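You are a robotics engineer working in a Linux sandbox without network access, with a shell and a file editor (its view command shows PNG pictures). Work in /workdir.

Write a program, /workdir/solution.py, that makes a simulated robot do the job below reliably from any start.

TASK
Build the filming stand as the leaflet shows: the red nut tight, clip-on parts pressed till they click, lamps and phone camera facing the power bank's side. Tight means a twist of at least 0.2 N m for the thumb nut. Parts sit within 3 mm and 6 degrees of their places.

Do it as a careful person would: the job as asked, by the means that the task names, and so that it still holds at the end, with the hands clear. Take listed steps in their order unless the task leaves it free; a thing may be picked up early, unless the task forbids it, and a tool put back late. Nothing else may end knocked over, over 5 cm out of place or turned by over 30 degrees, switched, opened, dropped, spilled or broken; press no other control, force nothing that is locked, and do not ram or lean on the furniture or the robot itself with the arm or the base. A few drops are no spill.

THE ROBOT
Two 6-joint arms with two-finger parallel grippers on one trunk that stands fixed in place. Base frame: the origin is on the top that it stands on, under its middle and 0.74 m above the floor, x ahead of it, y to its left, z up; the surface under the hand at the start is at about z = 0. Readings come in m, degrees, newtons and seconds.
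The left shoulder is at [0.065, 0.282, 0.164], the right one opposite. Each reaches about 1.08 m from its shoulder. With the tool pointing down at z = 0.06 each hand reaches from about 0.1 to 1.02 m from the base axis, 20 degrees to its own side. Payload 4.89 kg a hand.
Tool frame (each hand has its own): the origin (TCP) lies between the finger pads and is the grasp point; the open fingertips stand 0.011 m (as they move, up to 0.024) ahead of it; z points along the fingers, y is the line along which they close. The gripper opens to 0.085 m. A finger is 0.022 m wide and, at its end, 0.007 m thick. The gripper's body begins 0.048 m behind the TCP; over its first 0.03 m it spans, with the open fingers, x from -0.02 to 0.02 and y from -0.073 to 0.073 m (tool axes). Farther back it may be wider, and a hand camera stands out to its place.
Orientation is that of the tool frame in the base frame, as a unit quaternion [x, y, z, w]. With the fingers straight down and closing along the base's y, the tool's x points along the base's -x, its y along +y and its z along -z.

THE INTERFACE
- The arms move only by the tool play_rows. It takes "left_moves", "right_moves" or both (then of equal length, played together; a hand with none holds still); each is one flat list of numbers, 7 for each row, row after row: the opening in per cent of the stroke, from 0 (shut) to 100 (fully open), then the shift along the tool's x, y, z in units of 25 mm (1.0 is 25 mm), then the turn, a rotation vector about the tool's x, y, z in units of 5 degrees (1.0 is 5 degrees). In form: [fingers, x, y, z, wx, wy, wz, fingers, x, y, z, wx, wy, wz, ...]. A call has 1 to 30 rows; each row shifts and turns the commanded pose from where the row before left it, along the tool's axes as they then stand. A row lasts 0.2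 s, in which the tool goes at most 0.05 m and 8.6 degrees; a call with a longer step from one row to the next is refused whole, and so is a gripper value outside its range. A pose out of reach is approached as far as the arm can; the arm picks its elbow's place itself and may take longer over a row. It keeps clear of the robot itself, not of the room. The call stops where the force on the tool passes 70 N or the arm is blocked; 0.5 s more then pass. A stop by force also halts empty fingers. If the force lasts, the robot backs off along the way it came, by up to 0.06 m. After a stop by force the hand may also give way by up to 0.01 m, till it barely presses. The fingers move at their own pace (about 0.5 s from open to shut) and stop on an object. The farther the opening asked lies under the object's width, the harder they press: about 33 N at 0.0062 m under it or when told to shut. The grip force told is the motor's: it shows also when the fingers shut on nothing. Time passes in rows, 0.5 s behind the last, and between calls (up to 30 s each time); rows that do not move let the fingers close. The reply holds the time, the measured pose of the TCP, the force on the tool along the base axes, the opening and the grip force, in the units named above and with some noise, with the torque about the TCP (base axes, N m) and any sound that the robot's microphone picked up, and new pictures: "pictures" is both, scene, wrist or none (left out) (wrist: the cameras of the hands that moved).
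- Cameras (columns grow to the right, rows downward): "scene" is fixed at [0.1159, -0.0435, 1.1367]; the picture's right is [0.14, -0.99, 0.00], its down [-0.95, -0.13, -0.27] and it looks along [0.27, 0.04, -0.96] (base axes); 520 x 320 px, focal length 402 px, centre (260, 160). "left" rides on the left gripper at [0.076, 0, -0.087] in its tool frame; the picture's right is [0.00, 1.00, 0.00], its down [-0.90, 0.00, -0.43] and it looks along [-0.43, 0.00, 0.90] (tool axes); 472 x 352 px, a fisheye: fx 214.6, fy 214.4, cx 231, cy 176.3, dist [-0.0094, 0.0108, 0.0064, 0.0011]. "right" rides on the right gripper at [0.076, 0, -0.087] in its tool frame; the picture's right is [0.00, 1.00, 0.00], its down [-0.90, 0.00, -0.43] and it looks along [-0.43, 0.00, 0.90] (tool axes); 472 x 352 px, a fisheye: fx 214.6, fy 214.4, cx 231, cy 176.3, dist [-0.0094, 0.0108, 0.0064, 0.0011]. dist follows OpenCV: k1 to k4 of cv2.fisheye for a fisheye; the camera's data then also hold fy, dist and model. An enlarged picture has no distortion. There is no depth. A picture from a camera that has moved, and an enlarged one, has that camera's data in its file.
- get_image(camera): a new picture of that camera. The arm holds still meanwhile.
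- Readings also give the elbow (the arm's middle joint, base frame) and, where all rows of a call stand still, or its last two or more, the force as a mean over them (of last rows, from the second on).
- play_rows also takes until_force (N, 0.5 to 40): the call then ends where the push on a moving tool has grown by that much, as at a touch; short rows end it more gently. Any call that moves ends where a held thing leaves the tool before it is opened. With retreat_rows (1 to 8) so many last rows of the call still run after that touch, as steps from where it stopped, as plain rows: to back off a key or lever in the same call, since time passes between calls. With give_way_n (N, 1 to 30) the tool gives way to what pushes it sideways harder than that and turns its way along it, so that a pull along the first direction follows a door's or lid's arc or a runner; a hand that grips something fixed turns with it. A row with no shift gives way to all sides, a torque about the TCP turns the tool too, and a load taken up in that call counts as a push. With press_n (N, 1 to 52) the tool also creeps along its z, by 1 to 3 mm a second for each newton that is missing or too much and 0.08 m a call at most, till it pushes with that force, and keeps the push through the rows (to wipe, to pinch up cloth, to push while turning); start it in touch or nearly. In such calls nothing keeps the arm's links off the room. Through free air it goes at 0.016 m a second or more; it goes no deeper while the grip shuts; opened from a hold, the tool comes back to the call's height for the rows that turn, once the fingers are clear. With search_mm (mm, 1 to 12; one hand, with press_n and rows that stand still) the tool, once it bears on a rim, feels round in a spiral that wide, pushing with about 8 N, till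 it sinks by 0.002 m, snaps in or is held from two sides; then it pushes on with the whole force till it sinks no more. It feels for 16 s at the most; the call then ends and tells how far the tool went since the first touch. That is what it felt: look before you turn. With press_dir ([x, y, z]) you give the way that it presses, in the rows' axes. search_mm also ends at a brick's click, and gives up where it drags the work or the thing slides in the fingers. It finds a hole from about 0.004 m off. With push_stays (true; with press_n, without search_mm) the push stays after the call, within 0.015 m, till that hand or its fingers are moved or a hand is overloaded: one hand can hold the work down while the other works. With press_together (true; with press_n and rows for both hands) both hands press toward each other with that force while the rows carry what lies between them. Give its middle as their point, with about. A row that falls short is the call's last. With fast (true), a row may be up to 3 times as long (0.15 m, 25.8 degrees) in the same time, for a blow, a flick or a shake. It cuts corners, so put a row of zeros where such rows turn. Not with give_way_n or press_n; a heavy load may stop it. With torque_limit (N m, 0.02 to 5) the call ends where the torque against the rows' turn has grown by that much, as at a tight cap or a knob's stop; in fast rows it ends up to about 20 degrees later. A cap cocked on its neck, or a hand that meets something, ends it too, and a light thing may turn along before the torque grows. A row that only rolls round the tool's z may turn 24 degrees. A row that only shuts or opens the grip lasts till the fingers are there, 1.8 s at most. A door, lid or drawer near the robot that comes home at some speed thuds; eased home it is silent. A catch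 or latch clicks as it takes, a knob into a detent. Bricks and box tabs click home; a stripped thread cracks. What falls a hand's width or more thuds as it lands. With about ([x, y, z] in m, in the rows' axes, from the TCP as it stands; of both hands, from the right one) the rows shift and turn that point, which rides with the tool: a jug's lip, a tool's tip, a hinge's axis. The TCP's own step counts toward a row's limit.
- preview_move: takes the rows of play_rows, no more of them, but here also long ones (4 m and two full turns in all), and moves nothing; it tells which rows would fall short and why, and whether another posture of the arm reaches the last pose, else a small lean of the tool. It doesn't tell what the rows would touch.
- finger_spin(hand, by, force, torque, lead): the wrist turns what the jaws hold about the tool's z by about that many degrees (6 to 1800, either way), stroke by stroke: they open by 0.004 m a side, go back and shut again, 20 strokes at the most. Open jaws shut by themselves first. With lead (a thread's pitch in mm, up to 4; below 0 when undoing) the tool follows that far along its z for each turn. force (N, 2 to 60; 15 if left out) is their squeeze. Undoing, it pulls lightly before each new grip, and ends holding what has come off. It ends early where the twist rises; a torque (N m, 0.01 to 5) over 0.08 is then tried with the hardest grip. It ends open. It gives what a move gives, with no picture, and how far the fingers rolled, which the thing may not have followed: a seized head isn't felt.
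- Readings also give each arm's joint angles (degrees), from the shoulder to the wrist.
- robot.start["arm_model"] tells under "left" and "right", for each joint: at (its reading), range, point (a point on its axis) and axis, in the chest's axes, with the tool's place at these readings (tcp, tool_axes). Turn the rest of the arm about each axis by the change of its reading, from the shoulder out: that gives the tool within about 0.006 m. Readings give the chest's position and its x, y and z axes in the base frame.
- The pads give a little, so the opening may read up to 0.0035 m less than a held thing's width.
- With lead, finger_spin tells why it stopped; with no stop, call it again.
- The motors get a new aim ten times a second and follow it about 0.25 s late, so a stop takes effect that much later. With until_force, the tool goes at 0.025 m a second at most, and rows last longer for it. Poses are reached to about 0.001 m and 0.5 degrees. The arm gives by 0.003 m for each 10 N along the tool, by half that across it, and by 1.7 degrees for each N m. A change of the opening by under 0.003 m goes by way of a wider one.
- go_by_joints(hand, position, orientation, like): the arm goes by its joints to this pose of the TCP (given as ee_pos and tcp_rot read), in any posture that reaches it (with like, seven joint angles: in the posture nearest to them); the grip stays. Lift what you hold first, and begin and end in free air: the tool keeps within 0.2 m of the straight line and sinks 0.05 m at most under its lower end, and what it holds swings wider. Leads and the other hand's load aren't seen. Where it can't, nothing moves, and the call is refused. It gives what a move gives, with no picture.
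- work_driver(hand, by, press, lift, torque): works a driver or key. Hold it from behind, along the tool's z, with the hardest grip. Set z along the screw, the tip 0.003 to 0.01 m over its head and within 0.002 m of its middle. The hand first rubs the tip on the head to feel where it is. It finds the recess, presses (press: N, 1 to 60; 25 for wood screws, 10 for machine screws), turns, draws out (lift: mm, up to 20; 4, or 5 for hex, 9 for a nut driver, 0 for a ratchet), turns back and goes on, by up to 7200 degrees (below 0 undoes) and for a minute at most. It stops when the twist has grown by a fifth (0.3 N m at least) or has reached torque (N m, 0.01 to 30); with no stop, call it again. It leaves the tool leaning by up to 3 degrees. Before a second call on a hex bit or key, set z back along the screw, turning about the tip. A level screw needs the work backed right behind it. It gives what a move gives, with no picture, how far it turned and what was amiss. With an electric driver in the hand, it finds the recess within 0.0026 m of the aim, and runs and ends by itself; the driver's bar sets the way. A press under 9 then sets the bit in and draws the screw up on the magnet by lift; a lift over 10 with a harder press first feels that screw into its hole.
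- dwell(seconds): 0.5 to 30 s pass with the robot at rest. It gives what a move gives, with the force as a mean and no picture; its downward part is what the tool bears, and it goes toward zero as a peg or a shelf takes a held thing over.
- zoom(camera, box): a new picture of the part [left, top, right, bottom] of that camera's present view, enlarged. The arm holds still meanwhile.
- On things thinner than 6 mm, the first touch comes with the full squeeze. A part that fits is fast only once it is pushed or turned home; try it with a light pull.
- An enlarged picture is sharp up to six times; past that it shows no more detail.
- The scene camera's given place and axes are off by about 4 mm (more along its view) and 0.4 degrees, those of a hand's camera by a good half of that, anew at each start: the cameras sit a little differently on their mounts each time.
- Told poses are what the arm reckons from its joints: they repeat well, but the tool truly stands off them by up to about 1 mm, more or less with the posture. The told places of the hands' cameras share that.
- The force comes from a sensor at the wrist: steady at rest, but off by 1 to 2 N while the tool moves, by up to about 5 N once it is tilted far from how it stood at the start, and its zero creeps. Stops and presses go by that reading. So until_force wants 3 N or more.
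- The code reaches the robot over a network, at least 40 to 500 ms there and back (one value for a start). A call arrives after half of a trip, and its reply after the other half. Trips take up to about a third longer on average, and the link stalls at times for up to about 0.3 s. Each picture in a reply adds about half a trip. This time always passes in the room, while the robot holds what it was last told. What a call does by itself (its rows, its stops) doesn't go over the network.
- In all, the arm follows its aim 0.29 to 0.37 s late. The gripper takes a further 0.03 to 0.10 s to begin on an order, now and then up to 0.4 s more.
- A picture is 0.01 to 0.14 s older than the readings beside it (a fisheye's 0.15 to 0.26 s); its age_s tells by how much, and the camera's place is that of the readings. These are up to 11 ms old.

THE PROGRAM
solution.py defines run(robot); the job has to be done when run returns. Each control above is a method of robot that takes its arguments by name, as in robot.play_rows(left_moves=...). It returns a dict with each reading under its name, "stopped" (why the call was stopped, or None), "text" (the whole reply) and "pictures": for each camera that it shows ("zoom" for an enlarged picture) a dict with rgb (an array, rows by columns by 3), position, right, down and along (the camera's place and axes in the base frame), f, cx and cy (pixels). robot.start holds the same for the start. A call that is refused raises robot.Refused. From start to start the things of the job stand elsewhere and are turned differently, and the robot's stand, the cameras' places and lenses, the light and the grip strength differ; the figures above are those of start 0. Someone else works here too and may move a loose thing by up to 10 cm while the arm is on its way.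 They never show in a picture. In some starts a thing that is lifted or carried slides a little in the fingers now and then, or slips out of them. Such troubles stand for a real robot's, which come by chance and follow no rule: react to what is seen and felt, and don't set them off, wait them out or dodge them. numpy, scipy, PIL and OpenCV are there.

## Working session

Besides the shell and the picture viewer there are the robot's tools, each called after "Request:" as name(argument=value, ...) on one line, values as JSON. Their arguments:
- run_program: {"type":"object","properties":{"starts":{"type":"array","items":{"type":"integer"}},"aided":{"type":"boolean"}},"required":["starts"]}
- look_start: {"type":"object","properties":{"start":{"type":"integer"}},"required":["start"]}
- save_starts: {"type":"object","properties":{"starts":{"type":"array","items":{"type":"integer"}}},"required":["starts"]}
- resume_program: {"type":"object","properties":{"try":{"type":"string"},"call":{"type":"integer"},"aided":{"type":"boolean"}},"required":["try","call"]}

Start 0 reads:
t: 0.0
left_ee_pos: [0.6114, 0.3041, 0.2464]
left_tcp_rot: [0.0, 1.0, 0.0, 0.0]
left_wrist_force: [0.0, 0.0, 0.0]
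left_torque: [0.0, 0.0, 0.0]
left_opening: 0.0851
left_grip_force: 0.1
left_joint angles: [-1.9, 9.1, 0.0, 95.0, 104.1, 90.0, -1.9]
left_elbow: [0.127, 0.415, 0.5841]
right_ee_pos: [0.56, -0.2348, 0.3249]
right_tcp_rot: [0.001, 1.0, 0.0, 0.0]
right_wrist_force: [0.0, 0.0, 0.0]
right_torque: [0.0, 0.0, 0.0]
right_opening: 0.0851
right_grip_force: 0.0
right_joint angles: [5.8, 3.3, 0.0, 89.8, 93.1, 90.0, 5.8]
right_elbow: [0.0841, -0.4109, 0.5878]
chest position: [-0.0001, -0.0001, 0.164]
chest axes: [[1.0, -0.0002, 0.0], [0.0002, 1.0, 0.0], [0.0, 0.0, 1.0]]
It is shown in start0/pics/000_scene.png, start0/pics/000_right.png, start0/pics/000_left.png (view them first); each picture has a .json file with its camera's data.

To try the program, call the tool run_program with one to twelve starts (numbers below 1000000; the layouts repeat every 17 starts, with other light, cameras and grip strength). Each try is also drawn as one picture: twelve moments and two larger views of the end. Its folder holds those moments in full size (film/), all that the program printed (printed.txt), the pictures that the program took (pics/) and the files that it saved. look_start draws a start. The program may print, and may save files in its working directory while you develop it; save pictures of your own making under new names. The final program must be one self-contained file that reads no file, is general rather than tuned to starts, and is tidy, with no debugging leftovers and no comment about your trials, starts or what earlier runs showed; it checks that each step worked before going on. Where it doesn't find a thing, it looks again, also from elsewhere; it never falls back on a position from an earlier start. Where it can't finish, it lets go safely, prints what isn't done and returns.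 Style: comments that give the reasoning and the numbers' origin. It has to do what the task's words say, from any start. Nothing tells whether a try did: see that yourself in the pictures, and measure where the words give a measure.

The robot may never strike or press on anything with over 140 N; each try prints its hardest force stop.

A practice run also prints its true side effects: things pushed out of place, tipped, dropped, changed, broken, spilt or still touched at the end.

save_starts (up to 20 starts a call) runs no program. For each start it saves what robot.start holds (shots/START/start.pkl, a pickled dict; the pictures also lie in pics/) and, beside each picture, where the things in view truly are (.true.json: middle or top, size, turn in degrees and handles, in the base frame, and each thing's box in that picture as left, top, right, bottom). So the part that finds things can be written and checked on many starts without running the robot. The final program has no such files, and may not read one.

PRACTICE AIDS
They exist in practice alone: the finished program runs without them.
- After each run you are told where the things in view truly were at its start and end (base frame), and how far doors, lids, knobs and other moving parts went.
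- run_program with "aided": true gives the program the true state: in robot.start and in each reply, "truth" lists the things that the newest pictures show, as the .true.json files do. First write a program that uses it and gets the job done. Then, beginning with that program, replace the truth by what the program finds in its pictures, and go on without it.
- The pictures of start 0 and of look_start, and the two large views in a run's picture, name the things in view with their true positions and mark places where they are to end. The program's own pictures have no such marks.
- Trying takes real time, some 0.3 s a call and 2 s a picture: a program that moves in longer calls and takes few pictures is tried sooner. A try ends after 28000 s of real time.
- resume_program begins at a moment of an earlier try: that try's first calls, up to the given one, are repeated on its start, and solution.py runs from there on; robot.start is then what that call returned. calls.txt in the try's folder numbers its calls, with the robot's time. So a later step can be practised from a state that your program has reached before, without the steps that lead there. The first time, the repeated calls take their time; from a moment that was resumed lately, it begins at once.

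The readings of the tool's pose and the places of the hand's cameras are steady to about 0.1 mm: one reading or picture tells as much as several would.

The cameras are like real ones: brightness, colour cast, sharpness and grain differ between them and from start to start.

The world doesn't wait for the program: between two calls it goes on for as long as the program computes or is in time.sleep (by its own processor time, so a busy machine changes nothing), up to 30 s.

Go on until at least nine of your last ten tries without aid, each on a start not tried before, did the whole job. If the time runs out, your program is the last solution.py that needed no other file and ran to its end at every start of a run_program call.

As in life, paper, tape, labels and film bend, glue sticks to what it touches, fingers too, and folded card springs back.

```bash
cd /workdir; ls -laR . | head -50; cat start0/pics/*.json; nproc; free -g; python3 -c "import cv2, scipy, numpy; print(cv2.__version__, scipy.__version__, numpy.__version__)"; pip list 2>/dev/null
```

```text
.:
total 16
drwxr-xr-x  4 agent agent 4096 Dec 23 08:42 .
drwxr-xr-x 22 root  root  4096 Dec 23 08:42 ..
drwxr-xr-x  2 agent agent 4096 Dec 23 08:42 pics
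drwxr-xr-x  3 agent agent 4096 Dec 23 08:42 start0

./pics:
total 8
drwxr-xr-x 2 agent agent 4096 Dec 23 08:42 .
drwxr-xr-x 4 agent agent 4096 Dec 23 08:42 ..

./start0:
total 12
drwxr-xr-x 3 agent agent 4096 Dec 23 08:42 .
drwxr-xr-x 4 agent agent 4096 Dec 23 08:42 ..
drwxr-xr-x 2 agent agent 4096 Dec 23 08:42 pics

./start0/pics:
total 740
drwxr-xr-x 2 agent agent   4096 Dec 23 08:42 .
drwxr-xr-x 3 agent agent   4096 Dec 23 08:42 ..
-rw-r--r-- 1 agent agent    270 Jan  1  1970 000_left.json
-rw-r--r-- 1 agent agent 258001 Jan  1  1970 000_left.png
-rw-r--r-- 1 agent agent    272 Jan  1  1970 000_right.json
-rw-r--r-- 1 agent agent 219614 Jan  1  1970 000_right.png
-rw-r--r-- 1 agent agent    199 Jan  1  1970 000_scene.json
-rw-r--r-- 1 agent agent 255361 Jan  1  1970 000_scene.png
{"position": [0.5362, 0.3047, 0.3329], "right": [0.0001, 1.0, 0.0021], "down": [0.9025, -0.001, 0.4308], "along": [0.4308, 0.0019, -0.9025], "f": 214.6, "cx": 231.0, "cy": 176.3, "fy": 214.4, "dist": [-0.0094, 0.0108, 0.0064, 0.0011], "model": "fisheye", "age_s": 0.208}{"position": [0.4844, -0.2347, 0.4114], "right": [0.0023, 1.0, 0.0029], "down": [0.9028, -0.0033, 0.4301], "along": [0.4301, 0.0016, -0.9028], "f": 214.6, "cx": 231.0, "cy": 176.3, "fy": 214.4, "dist": [-0.0094, 0.0108, 0.0064, 0.0011], "model": "fisheye", "age_s": 0.236}{"position": [0.1159, -0.0435, 1.1367], "right": [0.1357, -0.9907, 0.0], "down": [-0.9534, -0.1306, -0.2721], "along": [0.2696, 0.0369, -0.9623], "f": 401.6, "cx": 260.0, "cy": 160.0, "age_s": 0.044}2
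               total        used        free      shared  buff/cache   available
Mem:               3           0           3           0           0           3
Swap:              0           0           0
4.12.0 1.16.1 2.3.5
```

View /workdir/start0/pics/000_scene.png

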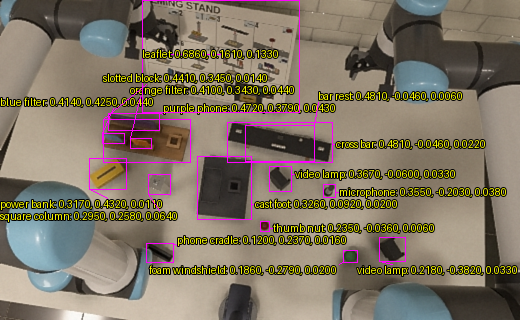

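View /workdir/start0/pics/000_right.png

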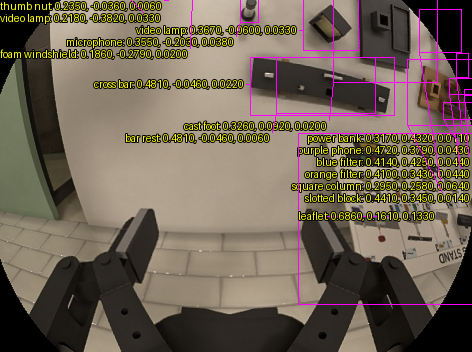

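View /workdir/start0/pics/000_left.png

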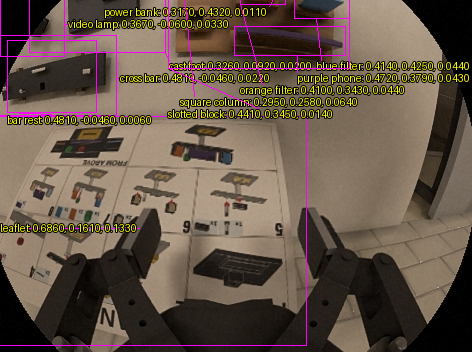

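Request:
save_starts(starts=[0,1,2,3,4,5,6,7,8,9,10,11,12,13,14,15,16])

```text
shots/0: start.pkl, pics/000_scene.true.json, pics/000_right.true.json, pics/000_left.true.json
shots/1: start.pkl, pics/000_scene.true.json, pics/000_right.true.json, pics/000_left.true.json
shots/2: start.pkl, pics/000_scene.true.json, pics/000_right.true.json, pics/000_left.true.json
shots/3: start.pkl, pics/000_scene.true.json, pics/000_right.true.json, pics/000_left.true.json
shots/4: start.pkl, pics/000_scene.true.json, pics/000_right.true.json, pics/000_left.true.json
shots/5: start.pkl, pics/000_scene.true.json, pics/000_right.true.json, pics/000_left.true.json
shots/6: start.pkl, pics/000_scene.true.json, pics/000_right.true.json, pics/000_left.true.json
shots/7: start.pkl, pics/000_scene.true.json, pics/000_right.true.json, pics/000_left.true.json
shots/8: start.pkl, pics/000_scene.true.json, pics/000_right.true.json, pics/000_left.true.json
shots/9: start.pkl, pics/000_scene.true.json, pics/000_right.true.json, pics/000_left.true.json
shots/10: start.pkl, pics/000_scene.true.json, pics/000_right.true.json, pics/000_left.true.json
shots/11: start.pkl, pics/000_scene.true.json, pics/000_right.true.json, pics/000_left.true.json
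shots/12: start.pkl, pics/000_scene.true.json, pics/000_right.true.json, pics/000_left.true.json
shots/13: start.pkl, pics/000_scene.true.json, pics/000_right.true.json, pics/000_left.true.json
shots/14: start.pkl, pics/000_scene.true.json, pics/000_right.true.json, pics/000_left.true.json
shots/15: start.pkl, pics/000_scene.true.json, pics/000_right.true.json, pics/000_left.true.json
shots/16: start.pkl, pics/000_scene.true.json, pics/000_right.true.json, pics/000_left.true.json
```

```bash
cd /workdir; cat > solution.py <<'EOF'
import numpy as np
from PIL import Image
def run(robot):
    print({k:v for k,v in robot.start.items() if k not in ('pictures',)})
    boxes={'leaf':[135,0,305,105],'l1':[140,0,230,56],'l2':[215,0,305,56],'l3':[140,45,230,101],'l4':[215,45,305,101],
      'block':[100,105,200,167],'bar':[220,110,340,184],'foot':[180,150,300,224],'cradle':[125,235,195,278],'col':[80,150,180,212],'mic':[255,155,345,211],'lamp':[335,225,415,274]}
    for n,b in boxes.items():
        r=robot.zoom(camera='scene',box=b)
        p=r['pictures']['zoom']
        print(n,p['rgb'].shape,{k:v for k,v in p.items() if k!='rgb'})
        print(r['text'])
        Image.fromarray(p['rgb']).save(f'z_{n}.png')
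EOF
```

```text
(no output)
```

Request:
run_program(starts=[0], aided=true)

```text
start 0: the program ran to its end; ended at 8 s after 12 calls; force stops 0; side effects: none; picture: runs/002_start0/film.png
truly, at the start (base frame, m): cast foot middle [0.326, 0.092, 0.02], turned -178.0 degrees; power bank middle [0.317, 0.432, 0.011], turned -46.0 degrees; cross bar middle [0.481, -0.046, 0.022], turned -95.0 degrees; purple phone middle [0.472, 0.379, 0.043], turned -93.0 degrees; blue filter middle [0.414, 0.425, 0.044], turned -93.0 degrees; orange filter middle [0.41, 0.343, 0.044], turned -93.0 degrees; square column middle [0.295, 0.258, 0.064], turned 81.0 degrees; thumb nut middle [0.235, -0.036, 0.006], turned 50.0 degrees; phone cradle middle [0.12, 0.237, 0.016], turned 71.0 degrees; video lamp middle [0.218, -0.382, 0.033], turned 37.0 degrees; video lamp middle [0.367, -0.06, 0.033], turned 48.0 degrees; microphone middle [0.355, -0.203, 0.038], turned 62.0 degrees; foam windshield middle [0.186, -0.279, 0.02], turned -81.0 degrees; leaflet middle [0.686, 0.161, 0.133], turned -92.0 degrees; slotted block middle [0.441, 0.345, 0.014], turned -93.0 degrees; bar rest middle [0.481, -0.046, 0.006], turned -95.0 degrees
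truly, at the end (base frame, m): cast foot middle [0.326, 0.092, 0.02], turned -178.0 degrees; power bank middle [0.317, 0.432, 0.011], turned -46.0 degrees; cross bar middle [0.481, -0.046, 0.022], turned -95.0 degrees; purple phone middle [0.472, 0.379, 0.043], turned -93.0 degrees; blue filter middle [0.414, 0.425, 0.044], turned -93.0 degrees; orange filter middle [0.41, 0.343, 0.044], turned -93.0 degrees; square column middle [0.295, 0.258, 0.064], turned 81.0 degrees; thumb nut middle [0.235, -0.036, 0.006], turned 50.0 degrees; phone cradle middle [0.12, 0.237, 0.016], turned 71.0 degrees; video lamp middle [0.218, -0.382, 0.033], turned 37.0 degrees; video lamp middle [0.367, -0.06, 0.033], turned 48.0 degrees; microphone middle [0.355, -0.203, 0.038], turned 62.0 degrees; foam windshield middle [0.186, -0.279, 0.02], turned -81.0 degrees; leaflet middle [0.686, 0.161, 0.133], turned -92.0 degrees; slotted block middle [0.441, 0.345, 0.014], turned -93.0 degrees; bar rest middle [0.481, -0.046, 0.006], turned -95.0 degrees
88.6, 'cy': 657.1, 'age_s': 0.072}
5.71 times; it has an f, cx and cy of its own
l4 (320, 520, 3) {'position': array([ 0.1159, -0.0435,  1.1367]), 'right': array([ 0.1357, -0.9907,  0.    ]), 'down': array([-0.9534, -0.1306, -0.2721]), 'along': array([ 0.2696,  0.0369, -0.9623]), 'f': 2294.9, 'cx': 260.0, 'cy': 657.1, 'age_s': 0.102}
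5.71 times; it has an f, cx and cy of its own
block (320, 520, 3) {'position': array([ 0.1159, -0.0435,  1.1367]), 'right': array([ 0.1357, -0.9907,  0.    ]), 'down': array([-0.9534, -0.1306, -0.2721]), 'along': array([ 0.2696,  0.0369, -0.9623]), 'f': 2072.8, 'cx': 827.7, 'cy': 283.9, 'age_s': 0.084}
5.16 times; it has an f, cx and cy of its own
bar (320, 520, 3) {'position': array([ 0.1159, -0.0435,  1.1367]), 'right': array([ 0.1357, -0.9907,  0.    ]), 'down': array([-0.9534, -0.1306, -0.2721]), 'along': array([ 0.2696,  0.0369, -0.9623]), 'f': 1736.7, 'cx': 173.5, 'cy': 216.2, 'age_s': 0.067}
4.32 times; it has an f, cx and cy of its own
foot (320, 520, 3) {'position': array([ 0.1159, -0.0435,  1.1367]), 'right': array([ 0.1357, -0.9907,  0.    ]), 'down': array([-0.9534, -0.1306, -0.2721]), 'along': array([ 0.2696,  0.0369, -0.9623]), 'f': 1736.7, 'cx': 346.5, 'cy': 43.2, 'age_s': 0.07}
4.32 times; it has an f, cx and cy of its own
cradle (320, 520, 3) {'position': array([ 0.1159, -0.0435,  1.1367]), 'right': array([ 0.1357, -0.9907,  0.    ]), 'down': array([-0.9534, -0.1306, -0.2721]), 'along': array([ 0.2696,  0.0369, -0.9623]), 'f': 2983.3, 'cx': 1002.9, 'cy': -556.9, 'age_s': 0.102}
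7.43 times; it has an f, cx and cy of its own
col (320, 520, 3) {'position': array([ 0.1159, -0.0435,  1.1367]), 'right': array([ 0.1357, -0.9907,  0.    ]), 'down': array([-0.9534, -0.1306, -0.2721]), 'along': array([ 0.2696,  0.0369, -0.9623]), 'f': 2072.8, 'cx': 931.0, 'cy': 51.6, 'age_s': 0.055}
5.16 times; it has an f, cx and cy of its own
mic (320, 520, 3) {'position': array([ 0.1159, -0.0435,  1.1367]), 'right': array([ 0.1357, -0.9907,  0.    ]), 'down': array([-0.9534, -0.1306, -0.2721]), 'along': array([ 0.2696,  0.0369, -0.9623]), 'f': 2294.9, 'cx': 31.4, 'cy': 28.6, 'age_s': 0.104}
5.71 times; it has an f, cx and cy of its own
lamp (320, 520, 3) {'position': array([ 0.1159, -0.0435,  1.1367]), 'right': array([ 0.1357, -0.9907,  0.    ]), 'down': array([-0.9534, -0.1306, -0.2721]), 'along': array([ 0.2696,  0.0369, -0.9623]), 'f': 2610.4, 'cx': -487.5, 'cy': -421.8, 'age_s': 0.1}
6.50 times; it has an f, cx and cy of its own
```

```bash
cd /workdir; ls -R runs | head -70; cat runs/002_start0/printed.txt | head -5 | cut -c1-6000; cat shots/0/pics/000_scene.true.json
```

```text
runs:
002_start0

runs/002_start0:
calls.txt
film
film.png
pics
printed.txt
solution.py
z_bar.png
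z_block.png
z_col.png
z_cradle.png
z_foot.png
z_l1.png
z_l2.png
z_l3.png
z_l4.png
z_lamp.png
z_leaf.png
z_mic.png

runs/002_start0/film:
00_0s.png
01_0s.png
02_0s.png
03_6s.png
04_6s.png
05_6s.png
06_6s.png
07_6s.png
08_6s.png
09_8s.png
10_8s.png
11_8s.png

runs/002_start0/pics:
000_left.json
000_left.png
000_right.json
000_right.png
000_scene.json
000_scene.png
001_zoom.json
001_zoom.png
002_zoom.json
002_zoom.png
003_zoom.json
003_zoom.png
004_zoom.json
004_zoom.png
005_zoom.json
005_zoom.png
006_zoom.json
006_zoom.png
007_zoom.json
007_zoom.png
008_zoom.json
008_zoom.png
009_zoom.json
009_zoom.png
011_zoom.json
011_zoom.png
012_zoom.json
012_zoom.png
013_zoom.json
013_zoom.png
{'stopped': None, 'text': 't: 0.0\nleft_ee_pos: [0.6114, 0.3041, 0.2464]\nleft_tcp_rot: [0.0, 1.0, 0.0, 0.0]\nleft_wrist_force: [0.0, 0.0, 0.0]\nleft_torque: [0.0, 0.0, 0.0]\nleft_opening: 0.0851\nleft_grip_force: 0.1\nleft_joint angles: [-1.9, 9.1, 0.0, 95.0, 104.1, 90.0, -1.9]\nleft_elbow: [0.127, 0.415, 0.5841]\nright_ee_pos: [0.56, -0.2348, 0.3249]\nright_tcp_rot: [0.001, 1.0, 0.0, 0.0]\nright_wrist_force: [0.0, 0.0, 0.0]\nright_torque: [0.0, 0.0, 0.0]\nright_opening: 0.0851\nright_grip_force: 0.0\nright_joint angles: [5.8, 3.3, 0.0, 89.8, 93.1, 90.0, 5.8]\nright_elbow: [0.0841, -0.4109, 0.5878]\nchest position: [-0.0001, -0.0001, 0.164]\nchest axes: [[1.0, -0.0002, 0.0], [0.0002, 1.0, 0.0], [0.0, 0.0, 1.0]]', 't': 0.0, 'left_ee_pos': [0.6114, 0.3041, 0.2464], 'left_tcp_rot': [0.0, 1.0, 0.0, 0.0], 'left_wrist_force': [0.0, 0.0, 0.0], 'left_torque': [0.0, 0.0, 0.0], 'left_opening': 0.0851, 'left_grip_force': 0.1, 'left_joint angles': [-1.9, 9.1, 0.0, 95.0, 104.1, 90.0, -1.9], 'left_elbow': [0.127, 0.415, 0.5841], 'right_ee_pos': [0.56, -0.2348, 0.3249], 'right_tcp_rot': [0.001, 1.0, 0.0, 0.0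], 'right_wrist_force': [0.0, 0.0, 0.0], 'right_torque': [0.0, 0.0, 0.0], 'right_opening': 0.0851, 'right_grip_force': 0.0, 'right_joint angles': [5.8, 3.3, 0.0, 89.8, 93.1, 90.0, 5.8], 'right_elbow': [0.0841, -0.4109, 0.5878], 'chest position': [-0.0001, -0.0001, 0.164], 'chest axes': [[1.0, -0.0002, 0.0], [0.0002, 1.0, 0.0], [0.0, 0.0, 1.0]], 'truth': [{'name': 'cast foot', 'centre': [0.326, 0.092, 0.02], 'size': [0.17, 0.136, 0.04], 'yaw': -178.0, 'tilt': 0, 'foot_top_z': [0.0, 0.04]}, {'name': 'power bank', 'centre': [0.317, 0.432, 0.011], 'size': [0.092, 0.044, 0.022], 'yaw': -46.0, 'tilt': 0, 'foot_top_z': [0.0, 0.022]}, {'name': 'cross bar', 'centre': [0.481, -0.046, 0.022], 'size': [0.3, 0.056, 0.02], 'yaw': -95.0, 'tilt': 0, 'foot_top_z': [0.012, 0.032]}, {'name': 'purple phone', 'centre': [0.472, 0.379, 0.043], 'size': [0.136, 0.008, 0.066], 'yaw': -93.0, 'tilt': 0, 'foot_top_z': [0.01, 0.076]}, {'name': 'blue filter', 'centre': [0.414, 0.425, 0.044], 'size': [0.046, 0.003, 0.068], 'yaw': -93.0, 'tilt': 0, 'foot_top_z': [0.01, 0.078]}, {'name': 'orange filter', 'centre': [0.41, 0.343, 0.044], 'size': [0.046, 0.003, 0.068], 'yaw': -93.0, 'tilt': 0, 'foot_top_z': [0.01, 0.078]}, {'name': 'square column', 'centre': [0.295, 0.258, 0.064], 'size': [0.036, 0.036, 0.128], 'yaw': 81.0, 'tilt': 0, 'foot_top_z': [0.0, 0.128]}, {'name': 'thumb nut', 'centre': [0.235, -0.036, 0.006], 'size': [0.027, 0.027, 0.011], 'yaw': 50.0, 'tilt': 0, 'foot_top_z': [0.0, 0.011]}, {'name': 'phone cradle', 'centre': [0.12, 0.237, 0.016], 'size': [0.072, 0.02, 0.031], 'yaw': 71.0, 'tilt': 0, 'foot_top_z': [0.0, 0.031]}, {'name': 'video lamp', 'centre': [0.218, -0.382, 0.033], 'size': [0.054, 0.034, 0.066], 'yaw': 37.0, 'tilt': 0, 'foot_top_z': [0.0, 0.066]}, {'name': 'video lamp', 'centre':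 [0.367, -0.06, 0.033], 'size': [0.054, 0.034, 0.066], 'yaw': 48.0, 'tilt': 0, 'foot_top_z': [0.0, 0.066]}, {'name': 'microphone', 'centre': [0.355, -0.203, 0.038], 'size': [0.026, 0.026, 0.075], 'yaw': 62.0, 'tilt': 0, 'foot_top_z': [0.0, 0.075]}, {'name': 'foam windshield', 'centre': [0.186, -0.279, 0.02], 'size': [0.032, 0.032, 0.04], 'yaw': -81.0, 'tilt': 0, 'foot_top_z': [0.0, 0.04]}, {'name': 'leaflet', 'centre': [0.686, 0.161, 0.133], 'size': [0.42, 0.193, 0.265], 'yaw': -92.0, 'tilt': 0, 'foot_top_z': [0.0, 0.265]}, {'name': 'slotted block', 'centre': [0.441, 0.345, 0.014], 'size': [0.24, 0.1, 0.028], 'yaw': -93.0, 'tilt': 0, 'foot_top_z': [0.0, 0.028]}, {'name': 'bar rest', 'centre': [0.481, -0.046, 0.006], 'size': [0.192, 0.07, 0.012], 'yaw': -95.0, 'tilt': 0, 'foot_top_z': [0.0, 0.012]}], 'arm_model': {'left': {'at': [-1.89, 9.06, 0.0, 95.04, 104.12, 89.98, -1.86], 'range': [[-170.0, 170.0], [-95.0, 112.0], [0.0, 0.0], [2.0, 164.0], [-66.0, 273.0], [-170.0, 170.0], [-175.0, 175.0]], 'point': [[0.06, 0.42, 0.0], [0.0646, 0.2821, 0.0], [0.0646, 0.2821, 0.0], [0.1271, 0.4152, 0.4197], [0.5071, 0.4278, 0.3243], [0.5113, 0.3008, 0.3243], [0.6113, 0.3041, 0.2243]], 'axis': [[0.0, 0.0, -1.0], [-0.033, 0.9995, 0.0], [0.0, 0.0, 0.0], [-0.033, 0.9995, 0.0], [0.033, -0.9995, 0.0], [0.9995, 0.033, 0.0005], [-0.0005, 0.0003, 1.0]], 'slides': [False, False, False, False, False, False, False], 'tcp': [0.6114, 0.3041, 0.0823], 'tool_axes': [[-1.0, -0.0006, -0.0005], [-0.0006, 1.0, -0.0003], [0.0005, -0.0003, -1.0]]}, 'right': {'at': [5.75, 3.34, 0.0, 89.78, 93.11, 89.96, 5.84], 'range': [[-170.0, 170.0], [-95.0, 112.0], [0.0, 0.0], [2.0, 164.0], [-66.0, 273.0], [-170.0, 170.0], [-175.0, 175.0]], 'point': [[0.06, -0.42, 0.0], [0.0462, -0.2827, 0.0], [0.0462, -0.2827, 0.0], [0.084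, -0.4105, 0.4243], [0.4734, -0.3713, 0.4029], [0.4607, -0.245, 0.4029], [0.5601, -0.2349, 0.3029]], 'axis': [[0.0, 0.0, 1.0], [-0.1002, 0.995, 0.0], [0.0, 0.0, 0.0], [-0.1002, 0.995, 0.0], [0.1002, -0.995, 0.0], [-0.995, -0.1002, 0.0003], [-0.0004, 0.0006, -1.0]], 'slides': [False, False, False, False, False, False, False], 'tcp': [0.5601, -0.2348, 0.1608], 'tool_axes': [[-1.0, 0.0015, 0.0004], [0.0015, 1.0, 0.0006], [-0.0004, 0.0006, -1.0]]}}}
leaf (320, 520, 3) {'position': array([ 0.1159, -0.0435,  1.1367]), 'right': array([ 0.1357, -0.9907,  0.    ]), 'down': array([-0.9534, -0.1306, -0.2721]), 'along': array([ 0.2696,  0.0369, -0.9623]), 'f': 1223.9, 'cx': 381.9, 'cy': 487.6, 'age_s': 0.074}
3.05 times; it has an f, cx and cy of its own
l1 (320, 520, 3) {'position': array([ 0.1159, -0.0435,  1.1367]), 'right': array([ 0.1357, -0.9907,  0.    ]), 'down': array([-0.9534, -0.1306, -0.2721]), 'along': array([ 0.2696,  0.0369, -0.9623]), 'f': 2294.9, 'cx': 688.6, 'cy': 914.3, 'age_s': 0.067}
5.71 times; it has an f, cx and cy of its own
{"time_s": 0.0, "things": [{"name": "cast foot", "centre": [0.326, 0.092, 0.02], "size": [0.17, 0.136, 0.04], "yaw": -178.0, "tilt": 0, "foot_top_z": [0.0, 0.04], "box": [197, 156, 251, 219]}, {"name": "power bank", "centre": [0.317, 0.432, 0.011], "size": [0.092, 0.044, 0.022], "yaw": -46.0, "tilt": 0, "foot_top_z": [0.0, 0.022], "box": [89, 158, 126, 189]}, {"name": "cross bar", "centre": [0.481, -0.046, 0.022], "size": [0.3, 0.056, 0.02], "yaw": -95.0, "tilt": 0, "foot_top_z": [0.012, 0.032], "box": [227, 122, 332, 162]}, {"name": "purple phone", "centre": [0.472, 0.379, 0.043], "size": [0.136, 0.008, 0.066], "yaw": -93.0, "tilt": 0, "foot_top_z": [0.01, 0.076], "box": [108, 113, 159, 130]}, {"name": "blue filter", "centre": [0.414, 0.425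, 0.044], "size": [0.046, 0.003, 0.068], "yaw": -93.0, "tilt": 0, "foot_top_z": [0.01, 0.078], "box": [102, 133, 124, 143]}, {"name": "orange filter", "centre": [0.41, 0.343, 0.044], "size": [0.046, 0.003, 0.068], "yaw": -93.0, "tilt": 0, "foot_top_z": [0.01, 0.078], "box": [130, 138, 151, 148]}, {"name": "square column", "centre": [0.295, 0.258, 0.064], "size": [0.036, 0.036, 0.128], "yaw": 81.0, "tilt": 0, "foot_top_z": [0.0, 0.128], "box": [148, 174, 170, 194]}, {"name": "thumb nut", "centre": [0.235, -0.036, 0.006], "size": [0.027, 0.027, 0.011], "yaw": 50.0, "tilt": 0, "foot_top_z": [0.0, 0.011], "box": [260, 221, 269, 231]}, {"name": "phone cradle", "centre": [0.12, 0.237, 0.016], "size": [0.072, 0.02, 0.031], "yaw": 71.0, "tilt": 0, "foot_top_z": [0.0, 0.031], "box": [146, 243, 173, 262]}, {"name": "video lamp", "centre": [0.218, -0.382, 0.033], "size": [0.054, 0.034, 0.066], "yaw": 37.0, "tilt": 0, "foot_top_z": [0.0, 0.066], "box": [379, 237, 405, 261]}, {"name": "video lamp", "centre": [0.367, -0.06, 0.033], "size": [0.054, 0.034, 0.066], "yaw": 48.0, "tilt": 0, "foot_top_z": [0.0, 0.066], "box": [269, 166, 291, 191]}, {"name": "microphone", "centre": [0.355, -0.203, 0.038], "size": [0.026, 0.026, 0.075], "yaw": 62.0, "tilt": 0, "foot_top_z": [0.0, 0.075], "box": [323, 184, 335, 197]}, {"name": "foam windshield", "centre": [0.186, -0.279, 0.02], "size": [0.032, 0.032, 0.04], "yaw": -81.0, "tilt": 0, "foot_top_z": [0.0, 0.04], "box": [343, 250, 357, 262]}, {"name": "leaflet", "centre": [0.686, 0.161, 0.133], "size": [0.42, 0.193, 0.265], "yaw": -92.0, "tilt": 0, "foot_top_z": [0.0, 0.265], "box": [142, 0, 299, 112]}, {"name": "slotted block", "centre": [0.441, 0.345, 0.014], "size": [0.24, 0.1, 0.028], "yaw": -93.0, "tilt": 0, "foot_top_z": [0.0, 0.028], "box":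 [103, 119, 190, 162]}, {"name": "bar rest", "centre": [0.481, -0.046, 0.006], "size": [0.192, 0.07, 0.012], "yaw": -95.0, "tilt": 0, "foot_top_z": [0.0, 0.012], "box": [245, 125, 314, 161]}]}
```

```bash
cd /workdir/runs/002_start0; python3 -c "
from PIL import Image
def grid(ns,c,out,s=1):
    ims=[Image.open(f'z_{n}.png') for n in ns]
    w,h=ims[0].size
    G=Image.new('RGB',(w*c,h*((len(ims)+c-1)//c)))
    for i,im in enumerate(ims): G.paste(im,(i%c*w,i//c*h))
    G=G.resize((int(G.width*s),int(G.height*s)),Image.LANCZOS)
    G.save(out)
grid(['l1','l2','l3','l4'],2,'/tmp/a.png',1.5)
grid(['block','bar','foot','cradle','col','mic','lamp','leaf'],3,'/tmp/b.png')
"
```

```text
(no output)
```

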